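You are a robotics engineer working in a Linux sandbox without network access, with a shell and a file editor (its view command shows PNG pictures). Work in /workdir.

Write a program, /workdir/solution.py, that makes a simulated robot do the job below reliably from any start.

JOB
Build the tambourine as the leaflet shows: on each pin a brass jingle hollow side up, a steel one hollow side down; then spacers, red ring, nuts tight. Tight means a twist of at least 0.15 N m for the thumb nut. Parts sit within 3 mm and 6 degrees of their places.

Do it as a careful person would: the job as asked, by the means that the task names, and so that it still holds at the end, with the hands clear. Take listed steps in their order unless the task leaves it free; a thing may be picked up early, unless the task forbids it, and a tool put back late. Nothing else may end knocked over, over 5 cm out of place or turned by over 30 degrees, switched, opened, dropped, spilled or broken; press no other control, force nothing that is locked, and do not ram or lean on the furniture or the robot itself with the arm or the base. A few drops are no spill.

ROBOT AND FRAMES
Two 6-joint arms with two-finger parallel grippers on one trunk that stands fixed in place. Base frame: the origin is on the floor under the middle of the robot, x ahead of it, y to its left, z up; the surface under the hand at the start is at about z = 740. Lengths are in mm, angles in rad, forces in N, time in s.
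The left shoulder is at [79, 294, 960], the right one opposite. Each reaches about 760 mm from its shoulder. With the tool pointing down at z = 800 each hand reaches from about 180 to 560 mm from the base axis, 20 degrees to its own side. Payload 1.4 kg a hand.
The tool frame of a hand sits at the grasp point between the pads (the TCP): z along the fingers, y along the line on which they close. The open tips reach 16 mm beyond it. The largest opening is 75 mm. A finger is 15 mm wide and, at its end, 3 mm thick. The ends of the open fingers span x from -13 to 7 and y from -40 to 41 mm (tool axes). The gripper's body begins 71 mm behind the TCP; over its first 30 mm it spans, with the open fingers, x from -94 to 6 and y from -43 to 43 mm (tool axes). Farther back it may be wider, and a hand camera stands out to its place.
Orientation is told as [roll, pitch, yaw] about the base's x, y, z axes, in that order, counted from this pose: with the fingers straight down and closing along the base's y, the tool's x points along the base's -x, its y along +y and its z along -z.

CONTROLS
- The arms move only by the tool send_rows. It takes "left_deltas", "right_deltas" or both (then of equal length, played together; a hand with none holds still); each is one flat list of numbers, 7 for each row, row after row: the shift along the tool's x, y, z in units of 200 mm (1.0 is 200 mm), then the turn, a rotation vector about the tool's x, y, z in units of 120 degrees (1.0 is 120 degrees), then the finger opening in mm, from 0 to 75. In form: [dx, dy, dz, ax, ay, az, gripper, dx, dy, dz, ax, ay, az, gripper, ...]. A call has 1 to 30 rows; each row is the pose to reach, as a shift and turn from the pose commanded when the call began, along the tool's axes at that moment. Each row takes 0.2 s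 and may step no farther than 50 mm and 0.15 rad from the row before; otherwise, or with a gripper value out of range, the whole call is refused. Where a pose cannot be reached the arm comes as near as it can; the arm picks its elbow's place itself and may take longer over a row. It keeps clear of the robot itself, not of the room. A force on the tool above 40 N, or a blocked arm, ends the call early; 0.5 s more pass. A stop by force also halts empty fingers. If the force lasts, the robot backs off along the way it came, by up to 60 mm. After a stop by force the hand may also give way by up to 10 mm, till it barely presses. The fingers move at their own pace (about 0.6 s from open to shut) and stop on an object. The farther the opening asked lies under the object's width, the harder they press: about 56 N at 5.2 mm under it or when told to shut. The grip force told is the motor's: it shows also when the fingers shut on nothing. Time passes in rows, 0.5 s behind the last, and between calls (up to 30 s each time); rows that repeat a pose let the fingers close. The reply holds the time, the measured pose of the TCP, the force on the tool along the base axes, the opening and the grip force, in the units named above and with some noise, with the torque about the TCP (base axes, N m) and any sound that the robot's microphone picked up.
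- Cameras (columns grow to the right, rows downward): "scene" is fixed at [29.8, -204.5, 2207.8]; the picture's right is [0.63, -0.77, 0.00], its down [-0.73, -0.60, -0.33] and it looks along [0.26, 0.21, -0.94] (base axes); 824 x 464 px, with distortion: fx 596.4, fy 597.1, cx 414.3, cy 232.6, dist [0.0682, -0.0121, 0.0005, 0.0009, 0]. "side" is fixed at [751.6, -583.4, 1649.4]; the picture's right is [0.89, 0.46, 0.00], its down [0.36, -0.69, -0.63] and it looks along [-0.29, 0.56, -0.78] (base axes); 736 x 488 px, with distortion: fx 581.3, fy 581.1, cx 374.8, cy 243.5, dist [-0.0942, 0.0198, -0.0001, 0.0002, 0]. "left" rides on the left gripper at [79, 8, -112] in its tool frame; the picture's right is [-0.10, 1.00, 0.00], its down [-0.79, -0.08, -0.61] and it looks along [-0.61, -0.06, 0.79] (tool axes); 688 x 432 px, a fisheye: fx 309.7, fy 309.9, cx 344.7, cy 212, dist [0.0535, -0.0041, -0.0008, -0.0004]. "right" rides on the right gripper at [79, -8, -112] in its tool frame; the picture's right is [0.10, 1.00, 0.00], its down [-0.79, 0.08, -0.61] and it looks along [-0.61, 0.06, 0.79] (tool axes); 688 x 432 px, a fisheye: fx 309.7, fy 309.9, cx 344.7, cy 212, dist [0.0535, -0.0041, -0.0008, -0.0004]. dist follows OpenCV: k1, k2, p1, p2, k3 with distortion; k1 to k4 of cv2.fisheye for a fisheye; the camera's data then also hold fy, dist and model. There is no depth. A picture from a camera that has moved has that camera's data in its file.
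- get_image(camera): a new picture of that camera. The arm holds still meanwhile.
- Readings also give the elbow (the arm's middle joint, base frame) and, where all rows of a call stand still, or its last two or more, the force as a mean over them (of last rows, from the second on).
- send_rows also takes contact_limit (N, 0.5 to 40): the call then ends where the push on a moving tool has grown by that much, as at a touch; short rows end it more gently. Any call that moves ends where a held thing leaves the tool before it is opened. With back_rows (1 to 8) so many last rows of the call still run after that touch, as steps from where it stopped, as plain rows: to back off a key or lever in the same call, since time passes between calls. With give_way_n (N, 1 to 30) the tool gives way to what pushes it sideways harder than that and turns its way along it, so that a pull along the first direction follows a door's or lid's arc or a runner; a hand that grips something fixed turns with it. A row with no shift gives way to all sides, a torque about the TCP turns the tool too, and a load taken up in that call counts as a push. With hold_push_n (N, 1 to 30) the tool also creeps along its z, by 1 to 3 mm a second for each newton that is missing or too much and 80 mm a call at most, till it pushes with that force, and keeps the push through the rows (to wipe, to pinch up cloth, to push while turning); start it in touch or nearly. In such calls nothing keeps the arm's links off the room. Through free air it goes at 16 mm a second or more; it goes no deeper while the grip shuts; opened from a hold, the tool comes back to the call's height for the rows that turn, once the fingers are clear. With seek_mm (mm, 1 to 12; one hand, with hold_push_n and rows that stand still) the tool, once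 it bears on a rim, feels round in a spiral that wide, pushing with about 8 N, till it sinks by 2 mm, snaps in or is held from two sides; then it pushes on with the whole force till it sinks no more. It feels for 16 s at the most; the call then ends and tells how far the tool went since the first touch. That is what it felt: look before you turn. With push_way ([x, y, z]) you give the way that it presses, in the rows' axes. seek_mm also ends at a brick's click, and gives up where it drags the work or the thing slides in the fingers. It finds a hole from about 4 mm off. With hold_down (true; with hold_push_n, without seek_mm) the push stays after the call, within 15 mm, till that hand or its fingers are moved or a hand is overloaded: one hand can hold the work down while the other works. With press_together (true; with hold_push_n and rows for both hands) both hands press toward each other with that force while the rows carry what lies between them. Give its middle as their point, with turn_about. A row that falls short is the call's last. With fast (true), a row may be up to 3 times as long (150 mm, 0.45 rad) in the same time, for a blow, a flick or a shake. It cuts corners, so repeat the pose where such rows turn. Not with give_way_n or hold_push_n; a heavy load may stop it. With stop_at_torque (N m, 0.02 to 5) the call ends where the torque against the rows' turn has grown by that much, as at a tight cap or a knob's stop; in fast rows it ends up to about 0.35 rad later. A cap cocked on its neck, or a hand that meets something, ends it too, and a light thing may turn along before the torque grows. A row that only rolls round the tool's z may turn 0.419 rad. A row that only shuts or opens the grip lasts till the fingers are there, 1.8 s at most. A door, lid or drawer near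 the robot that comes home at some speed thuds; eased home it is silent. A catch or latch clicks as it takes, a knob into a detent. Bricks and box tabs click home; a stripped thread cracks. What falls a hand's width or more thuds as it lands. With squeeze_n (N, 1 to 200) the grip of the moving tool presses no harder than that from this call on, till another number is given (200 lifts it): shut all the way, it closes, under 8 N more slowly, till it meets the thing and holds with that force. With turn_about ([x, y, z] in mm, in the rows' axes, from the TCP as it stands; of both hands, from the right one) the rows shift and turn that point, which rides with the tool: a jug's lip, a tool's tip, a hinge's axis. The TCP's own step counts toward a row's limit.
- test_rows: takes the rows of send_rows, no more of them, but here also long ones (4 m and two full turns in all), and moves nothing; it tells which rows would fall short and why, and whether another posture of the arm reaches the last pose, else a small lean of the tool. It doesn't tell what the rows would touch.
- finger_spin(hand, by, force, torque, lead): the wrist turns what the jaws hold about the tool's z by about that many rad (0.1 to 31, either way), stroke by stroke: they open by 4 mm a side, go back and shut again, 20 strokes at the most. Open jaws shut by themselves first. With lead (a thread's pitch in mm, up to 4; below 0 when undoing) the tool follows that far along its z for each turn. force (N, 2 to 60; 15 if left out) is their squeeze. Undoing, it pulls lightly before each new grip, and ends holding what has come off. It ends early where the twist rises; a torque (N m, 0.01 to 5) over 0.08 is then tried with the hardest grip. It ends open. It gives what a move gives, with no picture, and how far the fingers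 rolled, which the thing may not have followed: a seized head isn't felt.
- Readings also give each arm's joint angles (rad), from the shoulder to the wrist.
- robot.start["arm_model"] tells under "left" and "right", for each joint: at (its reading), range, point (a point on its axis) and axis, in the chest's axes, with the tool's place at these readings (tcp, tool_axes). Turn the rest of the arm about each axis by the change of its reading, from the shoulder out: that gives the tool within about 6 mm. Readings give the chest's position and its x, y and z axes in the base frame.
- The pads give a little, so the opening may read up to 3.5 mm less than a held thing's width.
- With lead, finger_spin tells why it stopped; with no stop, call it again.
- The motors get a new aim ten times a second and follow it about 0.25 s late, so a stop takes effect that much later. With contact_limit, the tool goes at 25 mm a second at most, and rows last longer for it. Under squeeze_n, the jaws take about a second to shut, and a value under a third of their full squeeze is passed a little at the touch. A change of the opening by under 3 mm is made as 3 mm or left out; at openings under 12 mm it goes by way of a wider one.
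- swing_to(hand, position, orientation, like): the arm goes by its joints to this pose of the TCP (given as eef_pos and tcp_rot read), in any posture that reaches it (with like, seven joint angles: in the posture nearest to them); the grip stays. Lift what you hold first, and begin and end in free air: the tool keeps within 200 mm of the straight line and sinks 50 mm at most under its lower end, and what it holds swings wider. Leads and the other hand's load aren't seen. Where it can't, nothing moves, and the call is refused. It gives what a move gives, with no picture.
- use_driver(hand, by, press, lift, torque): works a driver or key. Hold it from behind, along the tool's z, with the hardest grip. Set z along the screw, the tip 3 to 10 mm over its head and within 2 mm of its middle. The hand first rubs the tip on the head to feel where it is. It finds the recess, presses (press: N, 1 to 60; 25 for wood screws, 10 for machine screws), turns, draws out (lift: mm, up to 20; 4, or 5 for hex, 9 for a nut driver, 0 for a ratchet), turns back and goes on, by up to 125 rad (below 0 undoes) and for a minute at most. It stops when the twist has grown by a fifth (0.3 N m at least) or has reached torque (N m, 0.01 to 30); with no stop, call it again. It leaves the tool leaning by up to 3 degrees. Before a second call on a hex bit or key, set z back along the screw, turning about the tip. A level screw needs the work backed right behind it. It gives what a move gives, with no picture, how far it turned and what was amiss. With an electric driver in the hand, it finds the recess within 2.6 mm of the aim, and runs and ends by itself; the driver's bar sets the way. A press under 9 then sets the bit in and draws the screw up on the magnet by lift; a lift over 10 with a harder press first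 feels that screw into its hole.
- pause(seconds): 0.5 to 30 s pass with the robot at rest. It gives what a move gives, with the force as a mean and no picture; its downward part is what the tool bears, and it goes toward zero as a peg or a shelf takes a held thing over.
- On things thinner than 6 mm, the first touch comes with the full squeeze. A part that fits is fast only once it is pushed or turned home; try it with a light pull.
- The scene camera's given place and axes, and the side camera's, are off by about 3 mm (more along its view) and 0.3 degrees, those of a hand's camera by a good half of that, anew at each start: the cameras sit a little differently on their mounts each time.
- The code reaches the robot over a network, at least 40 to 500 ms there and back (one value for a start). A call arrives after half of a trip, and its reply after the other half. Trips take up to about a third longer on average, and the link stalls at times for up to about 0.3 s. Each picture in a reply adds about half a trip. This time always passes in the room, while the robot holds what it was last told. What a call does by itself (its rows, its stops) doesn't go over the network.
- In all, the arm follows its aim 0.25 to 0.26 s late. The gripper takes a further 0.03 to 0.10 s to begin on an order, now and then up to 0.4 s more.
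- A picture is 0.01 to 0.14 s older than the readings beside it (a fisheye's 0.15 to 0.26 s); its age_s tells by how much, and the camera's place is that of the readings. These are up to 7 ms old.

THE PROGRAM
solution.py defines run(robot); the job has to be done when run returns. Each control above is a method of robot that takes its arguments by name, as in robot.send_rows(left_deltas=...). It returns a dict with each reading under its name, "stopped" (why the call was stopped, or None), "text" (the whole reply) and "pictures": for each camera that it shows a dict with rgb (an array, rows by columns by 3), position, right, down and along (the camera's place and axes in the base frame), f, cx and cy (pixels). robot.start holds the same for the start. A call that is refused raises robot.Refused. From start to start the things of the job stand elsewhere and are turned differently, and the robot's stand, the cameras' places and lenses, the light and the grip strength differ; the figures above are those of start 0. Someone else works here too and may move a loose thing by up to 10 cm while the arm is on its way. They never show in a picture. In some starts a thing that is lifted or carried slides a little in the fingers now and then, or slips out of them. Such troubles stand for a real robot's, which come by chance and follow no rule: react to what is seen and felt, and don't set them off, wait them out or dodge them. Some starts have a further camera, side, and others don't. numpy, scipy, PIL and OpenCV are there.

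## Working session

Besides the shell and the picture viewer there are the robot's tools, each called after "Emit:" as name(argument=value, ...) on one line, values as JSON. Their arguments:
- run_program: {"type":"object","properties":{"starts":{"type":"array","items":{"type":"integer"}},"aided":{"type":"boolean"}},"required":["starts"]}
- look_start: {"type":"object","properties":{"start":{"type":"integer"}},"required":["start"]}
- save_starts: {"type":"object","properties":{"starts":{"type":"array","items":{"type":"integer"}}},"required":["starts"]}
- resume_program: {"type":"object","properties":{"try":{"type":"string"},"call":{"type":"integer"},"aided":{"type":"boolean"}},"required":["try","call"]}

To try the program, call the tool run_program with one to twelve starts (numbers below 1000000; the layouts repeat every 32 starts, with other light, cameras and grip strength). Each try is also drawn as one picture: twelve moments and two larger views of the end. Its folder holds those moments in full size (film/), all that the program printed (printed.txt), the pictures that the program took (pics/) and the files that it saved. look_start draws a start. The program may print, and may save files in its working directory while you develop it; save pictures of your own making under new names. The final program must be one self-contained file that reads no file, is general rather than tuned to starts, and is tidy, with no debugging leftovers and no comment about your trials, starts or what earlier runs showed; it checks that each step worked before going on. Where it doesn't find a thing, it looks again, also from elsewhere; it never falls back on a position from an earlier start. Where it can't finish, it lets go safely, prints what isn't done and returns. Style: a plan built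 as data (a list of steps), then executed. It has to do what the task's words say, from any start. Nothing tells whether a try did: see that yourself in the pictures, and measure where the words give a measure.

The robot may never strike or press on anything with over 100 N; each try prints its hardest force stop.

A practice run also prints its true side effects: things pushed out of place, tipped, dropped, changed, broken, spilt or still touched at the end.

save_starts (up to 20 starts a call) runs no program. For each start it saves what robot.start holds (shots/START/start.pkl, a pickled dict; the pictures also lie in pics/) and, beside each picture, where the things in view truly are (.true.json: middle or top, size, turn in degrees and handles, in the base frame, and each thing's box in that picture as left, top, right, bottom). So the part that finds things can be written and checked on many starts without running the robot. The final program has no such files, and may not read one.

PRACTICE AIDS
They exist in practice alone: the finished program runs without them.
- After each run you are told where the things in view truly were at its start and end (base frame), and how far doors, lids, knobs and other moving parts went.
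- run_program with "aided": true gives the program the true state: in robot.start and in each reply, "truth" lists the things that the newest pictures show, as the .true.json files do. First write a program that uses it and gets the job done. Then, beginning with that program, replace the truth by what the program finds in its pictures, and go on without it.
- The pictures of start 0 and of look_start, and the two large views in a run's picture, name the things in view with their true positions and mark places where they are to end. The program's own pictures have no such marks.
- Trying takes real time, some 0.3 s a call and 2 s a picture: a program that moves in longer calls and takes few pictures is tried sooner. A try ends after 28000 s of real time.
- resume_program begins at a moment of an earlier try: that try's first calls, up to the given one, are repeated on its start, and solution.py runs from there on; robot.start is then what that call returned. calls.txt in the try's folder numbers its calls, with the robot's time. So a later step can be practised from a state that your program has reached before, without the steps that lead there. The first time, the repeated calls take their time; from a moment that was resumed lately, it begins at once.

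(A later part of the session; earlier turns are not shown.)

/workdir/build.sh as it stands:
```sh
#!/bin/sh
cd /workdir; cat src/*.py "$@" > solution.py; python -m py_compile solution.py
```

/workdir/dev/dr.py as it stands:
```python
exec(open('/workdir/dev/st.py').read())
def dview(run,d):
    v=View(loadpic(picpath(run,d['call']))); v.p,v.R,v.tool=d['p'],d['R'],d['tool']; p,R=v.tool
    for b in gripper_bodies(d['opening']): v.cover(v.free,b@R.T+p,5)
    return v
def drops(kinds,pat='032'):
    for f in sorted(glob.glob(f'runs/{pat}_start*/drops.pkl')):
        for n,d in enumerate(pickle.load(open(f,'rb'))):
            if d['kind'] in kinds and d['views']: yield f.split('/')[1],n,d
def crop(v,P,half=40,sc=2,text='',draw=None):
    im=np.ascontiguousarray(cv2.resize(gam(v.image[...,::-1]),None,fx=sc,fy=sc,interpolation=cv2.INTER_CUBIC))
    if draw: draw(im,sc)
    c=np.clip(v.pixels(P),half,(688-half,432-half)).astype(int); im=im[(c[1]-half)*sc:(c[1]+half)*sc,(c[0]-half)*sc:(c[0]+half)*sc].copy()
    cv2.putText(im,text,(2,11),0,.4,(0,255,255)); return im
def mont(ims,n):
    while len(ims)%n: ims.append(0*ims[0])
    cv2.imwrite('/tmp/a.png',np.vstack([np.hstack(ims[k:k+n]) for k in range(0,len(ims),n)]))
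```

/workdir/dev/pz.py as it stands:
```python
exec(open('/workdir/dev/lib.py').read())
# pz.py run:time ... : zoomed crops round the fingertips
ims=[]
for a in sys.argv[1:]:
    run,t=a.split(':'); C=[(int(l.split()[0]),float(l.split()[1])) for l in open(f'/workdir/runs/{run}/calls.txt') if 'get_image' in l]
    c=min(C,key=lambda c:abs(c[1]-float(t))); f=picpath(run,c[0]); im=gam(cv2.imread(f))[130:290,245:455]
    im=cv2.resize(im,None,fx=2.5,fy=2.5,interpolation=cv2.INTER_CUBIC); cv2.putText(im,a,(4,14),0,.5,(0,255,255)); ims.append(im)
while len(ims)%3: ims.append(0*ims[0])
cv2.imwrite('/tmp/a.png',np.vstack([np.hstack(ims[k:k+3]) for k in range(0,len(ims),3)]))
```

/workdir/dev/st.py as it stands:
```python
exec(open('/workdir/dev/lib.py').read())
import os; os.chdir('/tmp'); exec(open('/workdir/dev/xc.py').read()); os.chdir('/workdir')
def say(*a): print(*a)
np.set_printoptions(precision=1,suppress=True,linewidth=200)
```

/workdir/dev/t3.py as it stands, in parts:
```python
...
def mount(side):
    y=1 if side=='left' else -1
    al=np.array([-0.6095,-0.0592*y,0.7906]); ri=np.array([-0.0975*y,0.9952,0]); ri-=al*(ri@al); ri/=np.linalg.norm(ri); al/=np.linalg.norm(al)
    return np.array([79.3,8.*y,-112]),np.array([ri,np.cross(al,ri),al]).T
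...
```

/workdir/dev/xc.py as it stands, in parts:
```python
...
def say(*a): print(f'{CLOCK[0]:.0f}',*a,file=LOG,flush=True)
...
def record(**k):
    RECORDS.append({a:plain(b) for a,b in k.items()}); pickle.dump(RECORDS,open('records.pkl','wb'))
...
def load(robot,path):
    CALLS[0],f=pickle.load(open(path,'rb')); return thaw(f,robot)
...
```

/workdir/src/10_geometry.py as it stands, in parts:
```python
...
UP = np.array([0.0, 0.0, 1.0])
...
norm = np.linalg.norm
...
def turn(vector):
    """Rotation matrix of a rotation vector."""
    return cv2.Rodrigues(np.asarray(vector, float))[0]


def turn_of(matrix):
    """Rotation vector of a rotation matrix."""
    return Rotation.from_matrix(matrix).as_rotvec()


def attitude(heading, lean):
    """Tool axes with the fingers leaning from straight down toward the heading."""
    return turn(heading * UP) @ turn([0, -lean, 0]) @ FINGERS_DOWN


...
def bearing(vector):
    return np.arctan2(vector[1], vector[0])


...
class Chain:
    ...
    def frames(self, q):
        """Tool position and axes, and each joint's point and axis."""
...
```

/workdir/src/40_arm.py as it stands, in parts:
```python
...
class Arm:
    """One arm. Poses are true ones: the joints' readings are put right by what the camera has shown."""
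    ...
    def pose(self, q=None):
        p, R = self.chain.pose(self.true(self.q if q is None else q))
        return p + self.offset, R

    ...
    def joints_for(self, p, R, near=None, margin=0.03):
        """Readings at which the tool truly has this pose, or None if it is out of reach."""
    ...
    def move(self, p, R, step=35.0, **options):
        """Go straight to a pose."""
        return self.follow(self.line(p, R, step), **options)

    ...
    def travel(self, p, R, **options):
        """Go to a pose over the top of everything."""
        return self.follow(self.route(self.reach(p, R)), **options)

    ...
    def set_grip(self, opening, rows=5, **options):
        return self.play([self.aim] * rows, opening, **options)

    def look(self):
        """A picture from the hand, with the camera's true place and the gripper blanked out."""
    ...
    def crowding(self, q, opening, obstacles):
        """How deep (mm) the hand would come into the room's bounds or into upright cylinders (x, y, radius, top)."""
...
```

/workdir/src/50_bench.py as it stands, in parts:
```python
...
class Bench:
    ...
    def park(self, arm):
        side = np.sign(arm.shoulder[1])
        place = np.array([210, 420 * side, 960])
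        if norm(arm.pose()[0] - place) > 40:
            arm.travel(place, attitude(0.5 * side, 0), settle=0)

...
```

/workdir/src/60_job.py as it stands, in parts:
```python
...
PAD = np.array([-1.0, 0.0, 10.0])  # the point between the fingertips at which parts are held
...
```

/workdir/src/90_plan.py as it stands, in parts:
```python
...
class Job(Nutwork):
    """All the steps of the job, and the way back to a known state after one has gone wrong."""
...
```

```bash
cd /workdir && L(){ grep -A$3 "$2" runs/033_start$1/log.txt | grep -v "nudge\| ring " | cut -c1-${4:-130}; echo; }; echo S15; L 15 "STEP screw a nut tight on stud 6 0" 42; echo S17; grep -B14 "TROUBLE no nut" runs/033_start17/log.txt | grep -v "nudge\| ring "| cut -c1-130;  L 17 "STEP screw a nut tight on stud 6 0" 8 200
```

```text
S15
1736 STEP screw a nut tight on stud 6 0 call 757
1742   fetch left nut [615. 436.] lean 0.42 1.0 92 [ 5.6  0.7 -4.6] None
1747   approach left [ -0.  -10.2   1.9  -2.   -0.6  -1.1] [1.9 0.4 5.1]
1747   around 0.85 78 [-1.4  0.4  0.6] [3.2 0.  4.5]
1752   approach left [ 1.3  0.2 -3.   6.7  0.9  0.1] [-0.6 -0.7  0.4]
1752   around 0.86 79 [-0.5  0.1  0.4] [-0.7 -1.  -1.8]
1755   closed 22.3 [-1.2  0.7 12.1]
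1763   approach left [-0.3  1.  -1.   5.8 -0.4  3.7] [-1.1 -0.1 -0.4]
1773   fetch left nut [429. 314.] lean 0.0 1.0 92 [ 3.1 -0.6 -6.4] None
1777   approach left [-0.9 -1.  -3.7  3.2 -1.7 -2.6] [0.9 0.2 1.1]
1777   around 0.99 91 [-0.2 -0.4  1.2] [ 1.   0.6 -0.1]
1780   closed 21.8 [ 0.  -0.5 10.9]
1788   approach left [ 1.6  0.  -1.5 -0.8  4.4  2.5] [ 0.5 -0.5  0.2]
1788     held 0.68 23 [ 0.1 -0.7 11. ] [-2.5 -1.9]
1788    hover [48.5  6.2 52.7] [ 3.2 -4.3 20.7]
1793    dip 9 [-0.7  1.3 -2.6] [-1.3  1.4  4.6]
1794    dip 13 [-0.9  1.3 -2.8] [-0.7  2.6  4.5]
1794    contact [-0.9  1.3 -2.8] 1.0 34 [ 0.5 -0.9 -0.1] depth 0.0
1803    stroke 25 6 0.0 [ 0.7 -0.9  7.6] [-2.  1.  7.] False
1814   approach left [-0.8  0.   2.8  0.1 -0.2 -2.2] [-0.5  0.9 -0.7]
1814    nut 0.11 10 [-0.   0.2 54.2] [-0.5  0.6 12.3] [363.7  36.4 738.8] yaw 7.3
1814    nut 0.14 13 [ 0.7  0.8 55.9] [-1.4  0.4 10.6] [363.7  36.4 738.8] yaw 7.3
1814    nut 0.0 0 [-0.   0.2 47.5] [-0.5  0.6 19. ] [363.7  36.4 738.8] yaw 7.3
1814    nut 0.04 4 [-0.1 -0.3 46.4] [-0.1  0.3 20.1] [363.7  36.4 738.8] yaw 7.3
1814    nut 0.08 7 [ 0.   0.2 53.3] [-0.5  0.6 13.3] [363.7  36.4 738.8] yaw 7.3
1814    nut 0.1 9 [ 0.4  0.9 52.9] [-1.3  0.7 13.6] [363.7  36.4 738.8] yaw 7.3
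1814    nut 0.14 13 [ 0.   0.2 57.4] [-0.5  0.6  9.1] [363.7  36.4 738.8] yaw 7.3
1814    nut 0.14 13 [ 0.3  0.3 57. ] [-0.8  0.5  9.6] [363.7  36.4 738.8] yaw 7.3
1814 TROUBLE no nut shows on stud 6
1814 STEP screw a nut tight on stud 6 1 call 790
1820 overview {'steel jingle': [[269.0, 209.0]]}
1820 overview {'steel jingle': [[269.0, 209.0]]}
1837   fetch left nut [358. -12.] lean 0.0 0.39 36 [0.7 2.1 4. ] None
1841   approach left [ -2.5 -60.1 -31.3  82.5 -27.7  -5.9] [-1.7 -3.  34.6]
1841   around 0.29 27 [ 0.1  1.  -1.9] [-1.7 -4.  36.5]
1843 TROUBLE the nut does not show between the fingers
1843 STEP screw a nut tight on stud 6 2 call 805
1848 overview {'steel jingle': [[269.0, 209.0]]}
1848 overview {'steel jingle': [[269.0, 209.0]]}
1882   fetch left nut [359. -11.] lean 0.0 0.54 50 [-1.4 -2.8 -2.4] None

S17
1060    dip 9 [-1.1  1.  -2.3] [-3.2  2.1  4.2]
1061    dip 13 [-0.7  0.9 -2.6] [-1.8  2.   4.8]
1061    contact [-0.7  0.9 -2.6] 1.0 34 [-0.  -0.2  0.1] depth 0.0
1069    stroke 28 6 0.0 [2.2 0.5 6.4] [2. 1. 6.] False
1078   approach left [ 3.2 -3.1  5.7 -5.2  1.9 -0.3] [-0.9 -0.7 -0.1]
1078    nut 0.07 6 [-0.   0.  53.3] [ 0.2 -0.3 13.5] [335.4  41.  739.3] yaw 8.6
1078    nut 0.13 12 [ 0.3  0.6 54.6] [-0.4 -0.4 12.2] [335.4  41.  739.3] yaw 8.6
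1078    nut 0.11 10 [-0.1  0.1 49.2] [ 0.2 -0.2 17.6] [335.4  41.  739.3] yaw 8.6
1078    nut 0.1 9 [-0.2  0.6 48.8] [-0.2  0.  17.9] [335.4  41.  739.3] yaw 8.6
1078    nut 0.12 11 [-0.1  0.1 49.6] [ 0.2 -0.2 17.1] [335.4  41.  739.3] yaw 8.6
1078    nut 0.16 15 [ 0.9  0.6 52.1] [-0.7 -0.9 14.7] [335.4  41.  739.3] yaw 8.6
1078    nut 0.12 11 [ 0.   0.  55.5] [ 0.2 -0.3 11.2] [335.4  41.  739.3] yaw 8.6
1078    nut 0.12 11 [ 0.5  0.  56.1] [ 0.  -0.8 10.6] [335.4  41.  739.3] yaw 8.6
1078 TROUBLE no nut shows on stud 0
1757 STEP screw a nut tight on stud 6 0 call 895
1760 overview {'red ring': [[335.0, 49.0]], 'nut': [[382.0, 56.0]]}
1768   fetch left nut [383.  64.] lean 0.0 0.86 79 [ 1.6 -0.1 -3.8] None
1772   approach left [  7.9 -45.3 -21.5  48.3   0.    6.5] [ 1.8 -5.4 23. ]
1772   around 0.82 75 [-0.6  0.3 -0.6] [ 2.3 -5.8 23.6]
1776   approach left [  9.7 -56.2 -29.7  66.5  -1.5   8.2] [ 2.1 -6.9 29.2]
1776   around 0.82 75 [ 0.2  0.4 -1.2] [ 1.3 -5.3 22.3]
1780   approach left [  8.2 -66.4 -31.1  75.6 -10.1   8.5] [ 2.1 -7.9 33.6]
1780   around 0.85 78 [ 0.1  0.2 -0. ] [ 1.1 -5.2 21.5]
```

```bash
cd /workdir && python dev/pz.py 033_start10:457 033_start10:482 033_start10:575 033_start10:606 033_start3:720 033_start10:532; sed -n '/^2[4-9][0-9] 57[0-9]\|^2[4-9][0-9] 58[0-3]/p' runs/033_start10/calls.txt; ls runs/033_start10 runs/033_start10/film
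```

```text
270 570.1 s send_rows
271 570.2 s get_image
272 574.7 s send_rows
273 574.8 s get_image
274 578.7 s send_rows
275 580.6 s send_rows
276 582.0 s send_rows
277 583.4 s send_rows
runs/033_start10:
calls.txt
film
film.png
log.txt
pics
printed.txt
records.pkl
solution.py
state_1.pkl
state_10.pkl
state_11.pkl
state_12.pkl
state_13.pkl
state_14.pkl
state_15.pkl
state_2.pkl
state_3.pkl
state_4.pkl
state_5.pkl
state_6.pkl
state_7.pkl
state_8.pkl
state_9.pkl
state_home.pkl

runs/033_start10/film:
00_0s.png
01_35s.png
02_95s.png
03_149s.png
04_250s.png
05_345s.png
06_523s.png
07_666s.png
08_786s.png
09_812s.png
10_845s.png
11_869s.png
```

View /tmp/a.png

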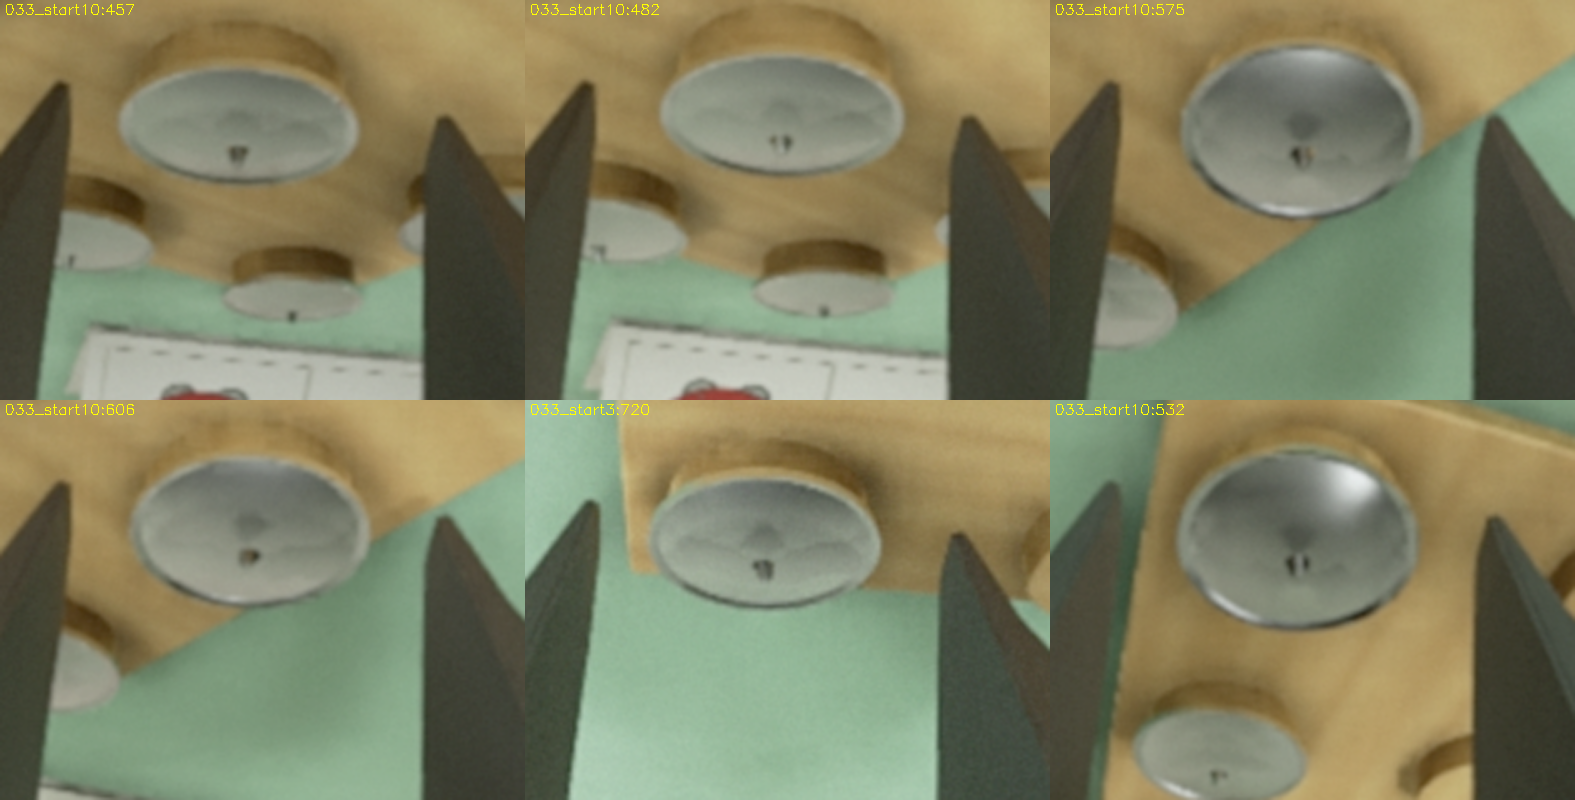

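```bash
cd /workdir && for s in 1 5 15 16 17; do echo S$s; awk '/STEP screw/{on=1;n=0} on&&/TRUTH|dip|contact|stroke| nut [01]/{if(n<9 && ($2!="nut"|| $3>0.6)){print; if($2=="nut")n+=3}}' runs/033_start$s/log.txt | grep -v " dip" | cut -c1-85 | awk '{if($2=="stroke")printf " S(%s %s)",$3,$NF; else if($2=="nut"){sub(/\].*/,"");printf " N%s",$NF} else {sub(/\].*/,""); printf "\n%s",$0}}'; echo; done; grep -hE "twist|STEP (screw|try)" runs/033_start{1,5,16}/log.txt | awk '{if($2=="STEP")printf "\n%s %s %s: ",$1,$3,$(NF-3); else printf "%s ",$3}'
```

```text
S1

899    contact [ 0.7  1.  -4.9 S(29 False) N53.2 S(28 False) N52.7 S(28 False) N51.9
1149    contact [ 0.   0.5 -3.9 S(26 False) N53.1 S(14 False) N52.8 S(13 False) N52.6
1537    contact [-0.7  0.7 -1.3
1543    contact [ 0.4  0.6 -3.9 S(25 False) N53.4 S(28 False) N53. S(28 False) N52.4
S5

1048    contact [ 0.   1.6 -4.4 S(29 False) N52.4 S(28 False) N51.9 S(28 False) N51.2
1325    contact [-0.4  2.4 -4.5 S(28 False) N51.6 N51.7 S(28 False) N51.2
1638    contact [-1.5  1.6 -3.  S(24 False) N53.6 N53.6 S(14 False) N53.5
S15

1203    contact [-0.8  2.1 -4.6 S(29 False) N53.1 S(28 False) N52.7 S(28 False) N52.1
1481    contact [ 0.1  2.9 -4.8 S(28 False) N51.8 S(28 True) N51.9 S(28 False) N51.3
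1794    contact [-0.9  1.3 -2.8 S(25 False)
S16

1036    contact [-0.2  0.3 -4.1 S(29 False) N52.3 N52.1 S(28 False) N51.8
1324    contact [-0.6  1.4 -4.9 S(28 False) N52.7 S(28 False) N52. S(28 False) N51.5
1629    contact [-0.   0.9 -4.3 S(23 False) N53.5 S(10 False) N53.3 S(10 False) N53.
S17

1061    contact [-0.7  0.9 -2.6 S(28 False)
1113    contact [-2.7 -8.6 -5.1
1123    contact [-0.7  0.7 -4.  S(26 False) N53.4 S(28 False) N52.8 S(28 False) N52.4
1374    contact [ 0.7  0.3 -4.  S(26 False) N53.5 S(13 False) N53.2 S(13 False) N53.

876 screw 0: 0.16 0.20 0.23 0.31 0.40 
1124 screw 3: 0.17 0.20 0.27 0.34 0.33 
1506 screw 6: 0.17 0.26 0.29 0.39 
1779 try again: 0.39 0.46 
1806 try again: 
1812 try again: 
1830 try again: 
1848 try again: 
1866 try again: 
1021 screw 0: 0.23 0.26 0.32 0.42 
1296 screw 3: 0.18 0.28 0.28 0.32 0.43 
1576 screw 6: 0.13 0.19 0.31 0.32 0.35 
2146 try again: 0.32 0.39 
2174 try again: 0.34 0.39 
2196 try again: 0.34 0.38 
1010 screw 0: 0.20 0.28 0.32 0.36 
1294 screw 3: 0.19 0.22 0.27 0.33 0.39 
1572 screw 6: 0.19 0.19 0.28 0.34 0.38 
2131 try again: 0.24 0.35 0.41 
2162 try again: 0.40 0.37 
2184 try again: 0.43 0.41 
```

```bash
cd /workdir && for s in 2 15 5 17; do echo S$s; grep -B4 -A0 "ADRIFT.*left the tool" runs/033_start$s/log.txt | cut -c1-100 | head -5; done; grep -h -A1 "tips" runs/033_start*/log.txt | grep -v "^--" | paste - - | awk '{printf "%.1f/%s ", $3, $NF}'; echo; grep -h "left the tool" runs/03[0-3]_start*/log.txt | grep ADRIFT | cut -c1-50 | wc -l; for r in runs/031_start{102,104} runs/033_start{0,2,7,10,17}; do grep -E "closed|ADRIFT.*left the tool" $r/log.txt | grep -B1 ADRIFT | grep -v "^--" | cut -c1-48 | paste - - ; done
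```

```text
S2
46   lift pin ring 0.85 159 [-0.4 -1.7  0.7] lean 0.0
50   approach left [ 2.8 -7.6  8.3 -2.5  0.2  2.6] [-1.3 -0.6  1.5]
51   tips 0.1719029594607946 [-1.8  1.9  0.2]
53   closed 21.5
58 ADRIFT left stopped in row 13 (left hand): the held thing left the tool; the commanded pose is no
S15
74   lift pin ring 0.79 161 [-0.7 -0.7 -2.2] lean 0.0
78   approach left [-0.9 -3.1  2.6 -2.3 -0.5 -1.2] [0.4 0.2 0.8]
79   tips 1.4242539920252284 [-2.7  0.3  0.3]
81   closed 21.4
85 ADRIFT left stopped in row 7 (left hand): the held thing left the tool; the commanded pose is now
S5
887   lift red ring 0.94 312 [-0.3 -0.3 -4.7] lean 0.0
891   approach left [-0.3 -4.4  3.3 -4.4  2.8 -0.7] [0.8 0.7 1. ]
893   tips 1.202257838012656 [-1.7 -0.1  1. ]
895   closed 22.6
899 ADRIFT left stopped in row 5 (left hand): the held thing left the tool; the commanded pose is no
S17
615   approach right [ 0.2  0.3 -2.5  5.6 -0.6  2.4] [-0.6  0.3  0.4]
615   around 0.92 111 [-0.4 -2.8 -1.3] [-0.2  3.1  1.7]
620   approach right [ 1.8 -4.6  3.1 -3.6  1.3 -1.4] [0.8 0.7 1.6]
620   around 0.92 110 [0. 0. 0.] [1.  0.5 1.4]
622 ADRIFT right stopped in row 2 (right hand): the held thing left the tool; the commanded pose is 
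1.8/21.2 0.3/21.4 0.1/22.4 -1.2/21.4 1.4/21.4 1.4/21.4 1.6/21.4 2.8/22.5 -0.0/21.4 -1.5/22.4 -2.6/21.3 0.4/22.8 0.2/21.5 -2.4/21.5 -0.3/21.4 -0.6/22.6 0.3/21.3 1.2/22.6 1.2/22.6 2.4/21.5 -1.3/21.3 -0.1/22.7 
97
264   closed 43.2 [-2.1  1.5  9.5]	270 ADRIFT right stopped in row 18 (right hand):
408   closed 45.1 [-0.6  1.1 11.4]	412 ADRIFT right stopped in row 6 (right hand): 
765   closed 15.2 [-1.3 -0.1 13.3]	805 ADRIFT left stopped in row 11 (left hand): t
53   closed 21.5	58 ADRIFT left stopped in row 13 (left hand): th
280   closed 44.6 [-1.   0.8  9.8]	405 ADRIFT left stopped in row 10 (left hand): t
538   closed 43.1 [ 1.6 -0.2 13.1]	627 ADRIFT right stopped in row 25 (right hand):
417   closed 43.0 [ 0.1  0.1 11.8]	460 ADRIFT right stopped in row 1 (right hand): 
608   closed 0.7 [-1.5 -0.  12.1]	655 ADRIFT right stopped in row 3 (right hand): 
586   closed 43.0 [ 0.6 -1.2 12. ]	622 ADRIFT right stopped in row 2 (right hand): 
```

```bash
cd /workdir
cat > dev/y2.py <<'EOF'
def ask(arm,q):
    (p0,R0),(p,R)=arm.chain.pose(arm.aim),arm.chain.pose(q)
    d=[*(R0.T@(p-p0)/200),*(turn_of(R0.T@R)/np.radians(120)),75]
    return arm.robot.test_rows(**{arm.side+'_deltas':[float(x) for x in d]})
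def run(robot):
    J=Job(robot); L,Rr=J.left,J.right; out=[]
    J.park(Rr)
    for y in (0,150,300,400,480,560):
        L.travel(np.array([330,y,860.]),attitude(bearing(np.array([330,y,0])-L.shoulder),0))
        for x in (170,200,230,260):
            p=np.array([x,y,752.]); f=bearing(p-L.shoulder)
            for t in (-1.8,-1.35,-.9,-.45,0,.45,.9,1.35,1.8):
              for lean in (0,-.3):
                q=L.joints_for(p,attitude(f+t,lean))
                if q is None: continue
                try: r=ask(L,q); out.append((x,y,t,lean,q,r['text']))
                except robot.Refused as e: out.append((x,y,t,lean,q,'REF '+str(e)))
    pickle.dump(out,open('tests.pkl','wb'))
    J.park(L)
    C=np.array([380,0,900.])
    def facing_pose(arm,roll,back):
        s=np.sign(arm.shoulder[1]); R=attitude(-s*np.pi/2,np.pi/2)@turn(roll*UP); return C-R@PAD-back*R[:,2],R
    for arm in (L,Rr):
        for roll in (0,np.pi/2,-np.pi/2,np.pi,np.pi/4,-np.pi/4,3*np.pi/4,-3*np.pi/4):
            q=arm.joints_for(*facing_pose(arm,roll,0)); say(arm.side,round(roll,2),q)
    for rl,rr in ((3*np.pi/4,-3*np.pi/4),(np.pi,-np.pi/2),(np.pi/2,np.pi)):
        try:
            L.travel(*facing_pose(L,rl,0),grip=45); Rr.travel(*facing_pose(Rr,rr,90),grip=69)
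            for back in (50,25,12,0,-6):
                r=Rr.move(*facing_pose(Rr,rr,back),8); say(rl,rr,back,Rr.pose()[0]-facing_pose(Rr,rr,back)[0],L.pose()[0]-facing_pose(L,rl,0)[0],Rr.force,Rr.adrift)
                if back in(25,0): Rr.look()
            Rr.move(*facing_pose(Rr,rr,90),15)
        except Trouble as e: say('T',e)
EOF
./build.sh dev/xc.py dev/y2.py
```

```text
(no output)
```

Emit:
run_program(starts=[4], aided=true)

```text
start 4: the program ran to its end; ended at 130 s after 442 calls; force stops 0; side effects: none; picture: runs/034_start4/film.png
truly, at the start (base frame, mm): pin ring middle [522.0, 24.0, 763.0], turned -92.0 degrees; top ring middle [572.0, 277.0, 745.0], turned -81.0 degrees; brass jingle middle [342.0, -173.0, 761.0], turned -92.0 degrees; steel jingle middle [498.0, -178.0, 761.0], turned -92.0 degrees; brass jingle middle [340.0, -251.0, 761.0], turned -92.0 degrees; steel jingle middle [496.0, -256.0, 761.0], turned -92.0 degrees; brass jingle middle [337.0, -329.0, 761.0], turned -92.0 degrees; steel jingle middle [493.0, -334.0, 761.0], turned -92.0 degrees; brass jingle middle [420.0, -175.0, 761.0], turned -92.0 degrees; steel jingle middle [576.0, -180.0, 761.0], turned -92.0 degrees; brass jingle middle [418.0, -253.0, 761.0], turned -92.0 degrees; steel jingle middle [574.0, -258.0, 761.0], turned -92.0 degrees; brass jingle middle [415.0, -331.0, 761.0], turned -92.0 degrees; steel jingle middle [571.0, -336.0, 761.0], turned -92.0 degrees; spacer middle [364.0, 61.0, 748.0], turned -10.0 degrees; spacer middle [348.0, -51.0, 748.0], turned 53.0 degrees
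truly, at the end (base frame, mm): pin ring middle [522.0, 24.0, 763.0], turned -92.0 degrees; top ring middle [572.0, 277.0, 745.0], turned -81.0 degrees; brass jingle middle [342.0, -173.0, 761.0], turned -92.0 degrees; steel jingle middle [498.0, -178.0, 761.0], turned -92.0 degrees; brass jingle middle [340.0, -251.0, 761.0], turned -92.0 degrees; steel jingle middle [496.0, -256.0, 761.0], turned -92.0 degrees; brass jingle middle [337.0, -329.0, 761.0], turned -92.0 degrees; steel jingle middle [493.0, -334.0, 761.0], turned -92.0 degrees; brass jingle middle [420.0, -175.0, 761.0], turned -92.0 degrees; steel jingle middle [576.0, -180.0, 761.0], turned -92.0 degrees; brass jingle middle [418.0, -253.0, 761.0], turned -92.0 degrees; steel jingle middle [574.0, -258.0, 761.0], turned -92.0 degrees; brass jingle middle [415.0, -331.0, 761.0], turned -92.0 degrees; steel jingle middle [571.0, -336.0, 761.0], turned -92.0 degrees; spacer middle [364.0, 61.0, 748.0], turned -10.0 degrees; spacer middle [348.0, -51.0, 748.0], turned 53.0 degrees
```

```bash
cd /workdir && cut -c1-150 runs/034_start4/log.txt; python - <<'EOF'
import pickle,collections,re
T=pickle.load(open('runs/034_start4/tests.pkl','rb'))
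C=collections.Counter(re.sub(r'[-\d.]+','#',t[5])[:330] for t in T)
for k,v in C.most_common(6): print(v,repr(k))
EOF
```

```text
130 left 0 [ 0.4  0.6  2.4 -1.4  0.4 -0. ]
130 left 1.57 None
130 left -1.57 [ 0.3  0.8  2.2 -1.4  0.3  1.6]
130 left 3.14 None
130 left 0.79 None
130 left -0.79 [ 0.3  0.7  2.2 -1.4  0.3  0.8]
130 left 2.36 None
130 left -2.36 None
130 right 0 [ 0.4  0.6  2.4 -1.4  0.4  0. ]
130 right 1.57 [ 0.3  0.8  2.2 -1.4  0.3  1.6]
130 right -1.57 None
130 right 3.14 None
130 right 0.79 [ 0.3  0.7  2.2 -1.4  0.3  0.8]
130 right -0.79 None
130 right 2.36 None
130 right -2.36 None
130 T the left hand cannot reach [381.  10. 901.]
130 T the left hand cannot reach [380.  10. 901.]
130 T the left hand cannot reach [381.  10. 900.]
253 'every row is in reach'
99 "left hand would fall short: row # (row #: the arm would meet the robot's body; short by # mm and # rad; no clear posture reaches the last pose from here; it does with the tool turned by [#, #, #] rad about the base axes)"
80 "left hand would fall short: row # (row #: the arm would meet the robot's body; short by # mm and # rad; no clear posture reaches the last pose from here)"
```

```bash
cd /workdir && cat > dev/m2.py <<'EOF'
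exec(open('/workdir/dev/st.py').read())
import re
class Fake: start=pickle.load(open('/workdir/shots/4/start.pkl','rb'))
L=Arm(Fake,'left'); Rr=Arm(Fake,'right')
T=pickle.load(open('runs/034_start4/tests.pkl','rb'))
for lean in (0,-.3):
  print('lean',lean)
  for y in (0,150,300,400,480,560):
    s=''
    for x in (170,200,230,260):
        for t in (-1.8,-1.35,-.9,-.45,0,.45,.9,1.35,1.8):
            c=[e for e in T if e[:4]==(x,y,t,lean)]
            if not c: s+=' '; continue
            bad='short' in c[0][5]; cr=L.crowding(c[0][4],69,[])>10
            s+=('X' if cr else 'B') if bad else ('c' if cr else '.')
        s+=' | '
    print(y,'\t',s)
EOF
python dev/m2.py
```

```text
lean 0
0 	 XXXXXXXXX | XXXXXXXXX | XXXccXXXc | XXc..cccc | 
150 	 XXXXXXXXX | XXXXXXXXX | XXccXXXXc | Xc..cccc. | 
300 	 XXXXXXXXX | XXXcXXXXX | XccXXXccX | c.ccccc.c | 
400 	 XXXXXXXXX | XXXXXXXXX | ccXXXccXX | ..cccc..B | 
480 	 BXcXXXcBX | Bc.cXc..X | ...cXc... | ......... | 
560 	 ccccccccc | ccccccccc | ccccccccc | ccccccccc | 
lean -0.3
0 	 XXXXXXXcX | XXXXXcccc | XXXcccccc | XX....... | 
150 	 XXXXXXcXX | XXXXXcccX | XXccccccc | X........ | 
300 	 XXXXcXXXX | XXXcccXXX | XcccccccX | ......... | 
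400 	 XXccXXXXX | XccccXXXX | cccccccXX | ........B | 
480 	 XXccccccX | Bc..ccccB | .....ccc. | .....ccc. | 
560 	 ..ccccccc | ..ccccccc | c.ccccccc | c.ccccccc | 
```

```bash
cd /workdir && cat >> dev/m2.py <<'EOF'
from scipy.optimize import differential_evolution
bad=np.array(['short' in e[5] for e in T]); PTS=[]
for e in T:
    p,R,j,_=L.chain.frames(e[4])
    loc=np.array([(7,40,17),(7,-40,17),(8,59,-63),(8,-59,-63),(-94,59,-63),(-94,-59,-63),(93,22,-103),(93,-22,-103)])
    PTS.append(np.vstack([loc@R.T+p,j[3],j[4],j[5]]))
PTS=np.array(PTS); grp=np.array([0,0,1,1,2,2,3,3,4,5,6])
def depth(v):
    r=np.array(v[:7])[grp]; dx=np.maximum(PTS[...,0]-v[7],0); dy=np.maximum(np.abs(PTS[...,1])-v[8],0); dz=np.maximum(PTS[...,2]-v[9],0)
    return (r-np.sqrt(dx**2+dy**2+dz**2)).max(1)
def loss(v): d=depth(v)*np.where(bad,1,-1); return np.log1p(np.exp(-d/3)).sum()
res=differential_evolution(loss,[(-20,80)]*7+[(100,200),(350,560),(780,1100)],seed=1,maxiter=300,tol=1e-4); v=res.x; d=depth(v)
print(v,res.fun,((d>0)!=bad).sum(),np.sort(d[bad])[:8],np.sort(d[~bad])[-8:])
for n in range(7):
    w=v.copy(); w[n]=-99; print(n,((depth(w)>0)!=bad).sum(),end='; ')
def facing_pose(arm,C,roll,lean):
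    s=np.sign(arm.shoulder[1]); R=attitude(-s*np.pi/2,np.pi/2+s*lean)@turn(roll*UP); return C-R@PAD,R
best=[]
for x,z,(rl,rr) in itertools.product((380,430,480,520),(860,900,960,1020),((0,1.57),(-1.57,0),(-.79,.79),(.79,-.79),(0,-1.57),(1.57,0))):
    qs=[a.joints_for(*facing_pose(a,np.array([x,0,z]),r,0)) for a,r in((L,rl),(Rr,rr))]
    if qs[0] is not None and qs[1] is not None: best.append((round(min(min((q-L.chain.range[:,0]).min(),(L.chain.range[:,1]-q).min()) for q in qs),2),x,z,rl,rr,qs[0].round(1).tolist(),qs[1].round(1).tolist()))
print(); [print(b) for b in sorted(best)[::-1][:9]]
EOF
python dev/m2.py | tail -12
```

```text
560 	 ..ccccccc | ..ccccccc | c.ccccccc | c.ccccccc | 
[  1.   20.4  16.7   6.3   3.2  35.9  80.  142.5 426.2 860.2] 25.248304415016143 8 [-2.8 -2.3 -0.2  0.1  1.   1.2  1.6  2.1] [-2.5 -1.8 -0.8  1.9  2.2  3.6  6.3  6.3]
0 9; 1 21; 2 11; 3 31; 4 8; 5 8; 6 12; 
(np.float64(0.37), 380, 1020, 0.79, -0.79, [0.4, 0.1, 2.4, -1.0, 0.4, -0.8], [0.4, 0.1, 2.4, -1.0, 0.4, -0.8])
(np.float64(0.34), 380, 1020, 0, -1.57, [0.4, 0.2, 2.3, -0.9, 0.4, -0.0], [0.4, 0.2, 2.5, -1.2, 0.4, -1.6])
(np.float64(0.33), 380, 1020, 1.57, 0, [0.4, 0.2, 2.5, -1.2, 0.4, -1.6], [0.4, 0.2, 2.3, -0.9, 0.4, 0.0])
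(np.float64(0.31), 430, 1020, 0.79, -0.79, [0.3, 0.3, 2.2, -1.0, 0.4, -0.8], [0.3, 0.3, 2.2, -1.0, 0.3, -0.8])
(np.float64(0.31), 430, 960, 0.79, -0.79, [0.3, 0.5, 2.3, -1.2, 0.4, -0.8], [0.3, 0.5, 2.3, -1.2, 0.3, -0.8])
(np.float64(0.3), 380, 1020, -0.79, 0.79, [0.3, 0.3, 2.2, -0.9, 0.3, 0.8], [0.3, 0.3, 2.2, -0.9, 0.3, 0.8])
(np.float64(0.3), 380, 1020, -1.57, 0, [0.3, 0.4, 2.2, -1.0, 0.3, 1.6], [0.4, 0.2, 2.3, -0.9, 0.4, 0.0])
(np.float64(0.3), 380, 960, -0.79, 0.79, [0.3, 0.5, 2.2, -1.2, 0.3, 0.8], [0.3, 0.5, 2.2, -1.2, 0.3, 0.8])
(np.float64(0.29), 430, 1020, 1.57, 0, [0.4, 0.3, 2.3, -1.1, 0.4, -1.6], [0.3, 0.3, 2.1, -0.9, 0.3, 0.0])
```

```bash
cd /workdir && cat > dev/y2.py <<'EOF'
def run(robot):
    J=Job(robot); L,Rr=J.left,J.right; out=[]
    C=np.array([400,0,960.])
    def facing_pose(arm,roll,back):
        s=np.sign(arm.shoulder[1]); R=attitude(-s*np.pi/2,np.pi/2)@turn(roll*UP); return C-R@PAD-back*R[:,2],R
    for rl,rr in ((-.79,.79),(.79,-.79)):
        try:
            L.travel(*facing_pose(L,rl,0),grip=45); Rr.travel(*facing_pose(Rr,rr,90),grip=69)
            for back in (50,25,12,0,-6):
                r=Rr.move(*facing_pose(Rr,rr,back),8); say(rl,rr,back,Rr.pose()[0]-facing_pose(Rr,rr,back)[0],L.pose()[0]-facing_pose(L,rl,0)[0],Rr.force,Rr.adrift)
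                if back in(25,0): Rr.look()
            Rr.set_grip(45); say(Rr.opening,Rr.adrift)
            Rr.move(*facing_pose(Rr,rr,90),15)
        except Trouble as e: say('T',e)
    L.set_grip(75)
    L.travel(*facing_pose(L,0,0))
    # the right camera looks at the left fingers from the side
    for p,R in ((C+[0,-50,0],attitude(np.pi/2,np.pi/2)),):
        pass
    best=[]
    for h,l,r in itertools.product(np.arange(-1,2.1,.3),np.arange(0,1.6,.2),np.arange(-1.5,1.6,.3)):
        R=attitude(h,l)@turn(r*UP); eye=C+[-125,0,25]; p=eye-R@Rr.mount[0]; a=(R@Rr.mount[1])[:,2]
        if Rr.joints_for(p,R,margin=.1) is not None and norm(p+17*R[:,2]-C)>75 and p[1]<-40: best.append((a@(C-eye)/norm(C-eye),h,l,r,p,R))
    b=max(best,key=lambda b:b[0]); say(b[:5]); Rr.travel(*b[4:],grip=75); v=Rr.look(); record(p=v.p,R=v.R,tool=v.tool,opening=75,call=0,L=L.pose())
EOF
./build.sh dev/xc.py dev/y2.py
```

```text
(no output)
```

Emit:
run_program(starts=[4])

```text
start 4: the program ran to its end; ended at 76 s after 29 calls; force stops 0; side effects: none; picture: runs/035_start4/film.png
truly, at the start (base frame, mm): pin ring middle [522.0, 24.0, 763.0], turned -92.0 degrees; top ring middle [572.0, 277.0, 745.0], turned -81.0 degrees; brass jingle middle [342.0, -173.0, 761.0], turned -92.0 degrees; steel jingle middle [498.0, -178.0, 761.0], turned -92.0 degrees; brass jingle middle [340.0, -251.0, 761.0], turned -92.0 degrees; steel jingle middle [496.0, -256.0, 761.0], turned -92.0 degrees; brass jingle middle [337.0, -329.0, 761.0], turned -92.0 degrees; steel jingle middle [493.0, -334.0, 761.0], turned -92.0 degrees; brass jingle middle [420.0, -175.0, 761.0], turned -92.0 degrees; steel jingle middle [576.0, -180.0, 761.0], turned -92.0 degrees;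 brass jingle middle [418.0, -253.0, 761.0], turned -92.0 degrees; steel jingle middle [574.0, -258.0, 761.0], turned -92.0 degrees; brass jingle middle [415.0, -331.0, 761.0], turned -92.0 degrees; steel jingle middle [571.0, -336.0, 761.0], turned -92.0 degrees; spacer middle [364.0, 61.0, 748.0], turned -10.0 degrees; spacer middle [348.0, -51.0, 748.0], turned 53.0 degrees
truly, at the end (base frame, mm): pin ring middle [522.0, 24.0, 763.0], turned -92.0 degrees; top ring middle [572.0, 277.0, 745.0], turned -81.0 degrees; brass jingle middle [342.0, -173.0, 761.0], turned -92.0 degrees; steel jingle middle [498.0, -178.0, 761.0], turned -92.0 degrees; brass jingle middle [340.0, -251.0, 761.0], turned -92.0 degrees; steel jingle middle [496.0, -256.0, 761.0], turned -92.0 degrees; brass jingle middle [337.0, -329.0, 761.0], turned -92.0 degrees; steel jingle middle [493.0, -334.0, 761.0], turned -92.0 degrees; brass jingle middle [420.0, -175.0, 761.0], turned -92.0 degrees; steel jingle middle [576.0, -180.0, 761.0], turned -92.0 degrees; brass jingle middle [418.0, -253.0, 761.0], turned -92.0 degrees; steel jingle middle [574.0, -258.0, 761.0], turned -92.0 degrees; brass jingle middle [415.0, -331.0, 761.0], turned -92.0 degrees; steel jingle middle [571.0, -336.0, 761.0], turned -92.0 degrees; spacer middle [364.0, 61.0, 748.0], turned -10.0 degrees; spacer middle [348.0, -51.0, 748.0], turned 53.0 degrees
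```

```bash
cd /workdir && cut -c1-150 runs/035_start4/log.txt; ls runs/035_start4/pics; python - <<'EOF'
import cv2,glob,numpy as np
f=sorted(glob.glob('runs/035_start4/pics/*right.png'))[1:]
g=lambda im:(255*(im/255.)**.6).astype(np.uint8)
ims=[g(cv2.imread(x)) for x in (f[0],f[1],f[3],f[-1])]
cv2.imwrite('/tmp/a.png',np.vstack([np.hstack(ims[:2]),np.hstack(ims[2:])]))
EOF
```

```text
17 -0.79 0.79 50 [-0.3  0.4 -1.3] [-1.1 -0.3 -2.7] [-0.5  0.4 -0.5] False
20 -0.79 0.79 25 [-0.8  0.4 -3. ] [-1.1 -0.3 -2.7] [ 0.4 -0.3 -0.5] False
22 -0.79 0.79 12 [-0.6 -0.3 -0. ] [-1.1 -0.3 -2.7] [-0.5  1.6 -0.3] False
24 -0.79 0.79 0 [-0.6  0.5 -1.6] [-1.1 -0.3 -2.7] [-0.8 -0.7  0. ] False
27 -0.79 0.79 -6 [0.3 0.6 0. ] [-1.1 -0.3 -2.7] [-0.9 -1.1  0.4] False
29 44.9 False
44 0.79 -0.79 50 [ 0.6  0.3 -1. ] [-0.4 -0.9  0.6] [-0.1 -0.6 -0.4] False
47 0.79 -0.79 25 [ 1.1  0.8 -4.9] [-0.4 -0.9  0.6] [-0.2  0.8 -0.9] False
50 0.79 -0.79 12 [ 0.9  1.2 -0. ] [-0.4 -0.9  0.6] [-0.3  0.6  0.4] False
52 0.79 -0.79 0 [-0.9  0.4 -3.5] [-0.4 -0.9  0.6] [-0.1  0.4  0.3] False
54 0.79 -0.79 -6 [-1.3  1.  -0.3] [-0.4 -0.9  0.6] [-0.8  0.1  0.1] False
56 44.9 False
64 (np.float64(0.8704324286923694), np.float64(-0.7), np.float64(0.4), np.float64(-0.2999999999999998), array([380.9, -48.2, 910.4]))
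000_left.json
000_left.png
000_right.json
000_right.png
000_scene.json
000_scene.png
000_side.json
000_side.png
010_right.json
010_right.png
013_right.json
013_right.png
025_right.json
025_right.png
028_right.json
028_right.png
040_right.json
040_right.png
```

View /tmp/a.png

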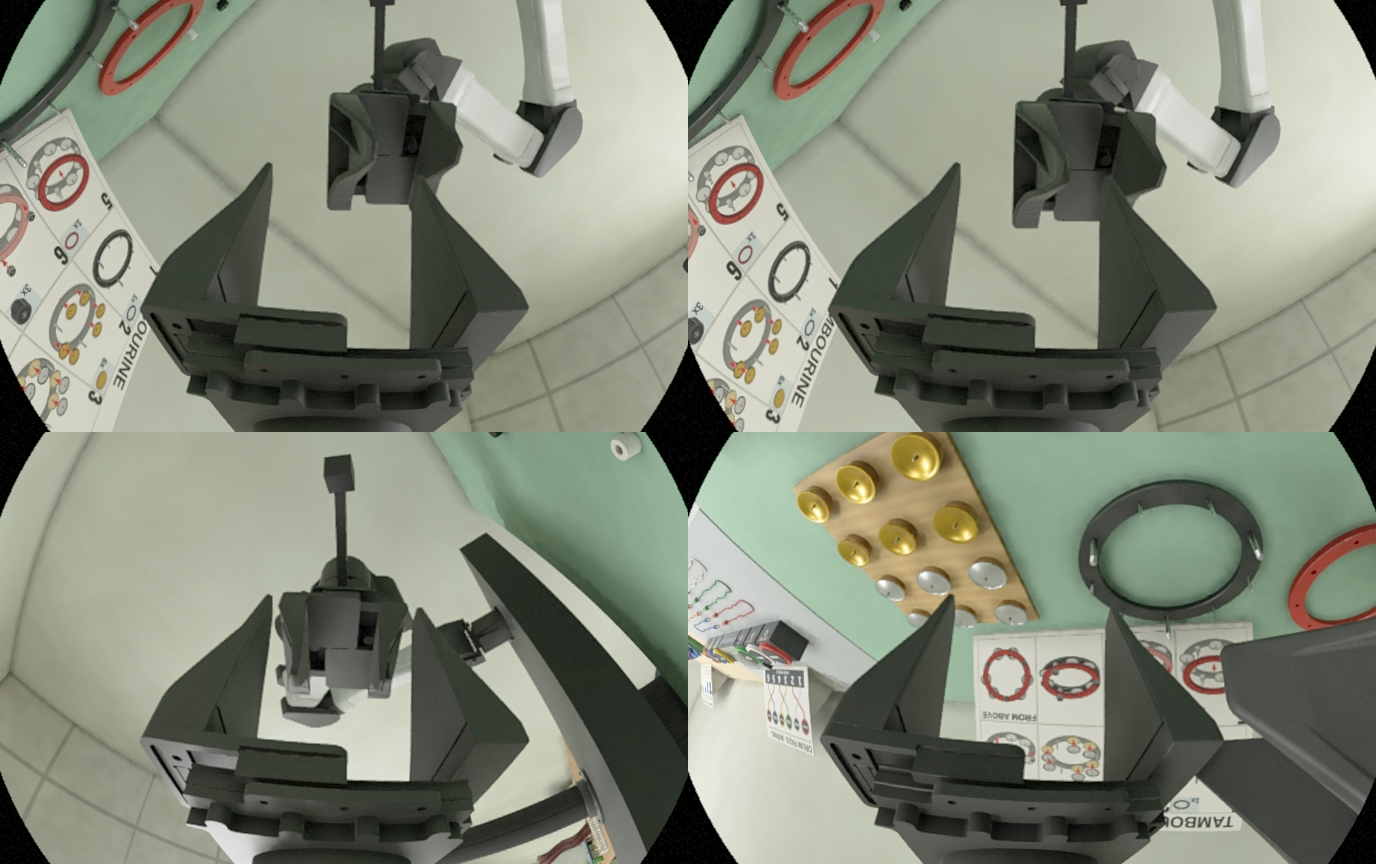

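```bash
cd /workdir
cat > dev/m3.py <<'EOF'
exec(open('/workdir/dev/dr.py').read())
ims=[]
for run,n,d in drops(['brass jingle','steel jingle']):
    t=d['t']
    if not t: continue
    v=dview(run,d['views'][0]); ims.append(crop(v,np.array(t['centre'],float),55,1,f"{run[9:]}.{n} t{t['tilt']} z{t['centre'][2]:.0f}"))
print(t,len(ims)); mont(ims,12)
im=cv2.imread('/tmp/a.png'); cv2.imwrite('/tmp/a.png',cv2.resize(im,None,fx=1.2,fy=1.2,interpolation=cv2.INTER_CUBIC))
EOF
python dev/m3.py
```

```text
{'name': 'steel jingle', 'centre': [424.0, 151.0, 743.0], 'size': [46.0, 44.0, 6.0], 'yaw': 31.0, 'tilt': 180, 'foot_top_z': [740.0, 745.0]} 46
```

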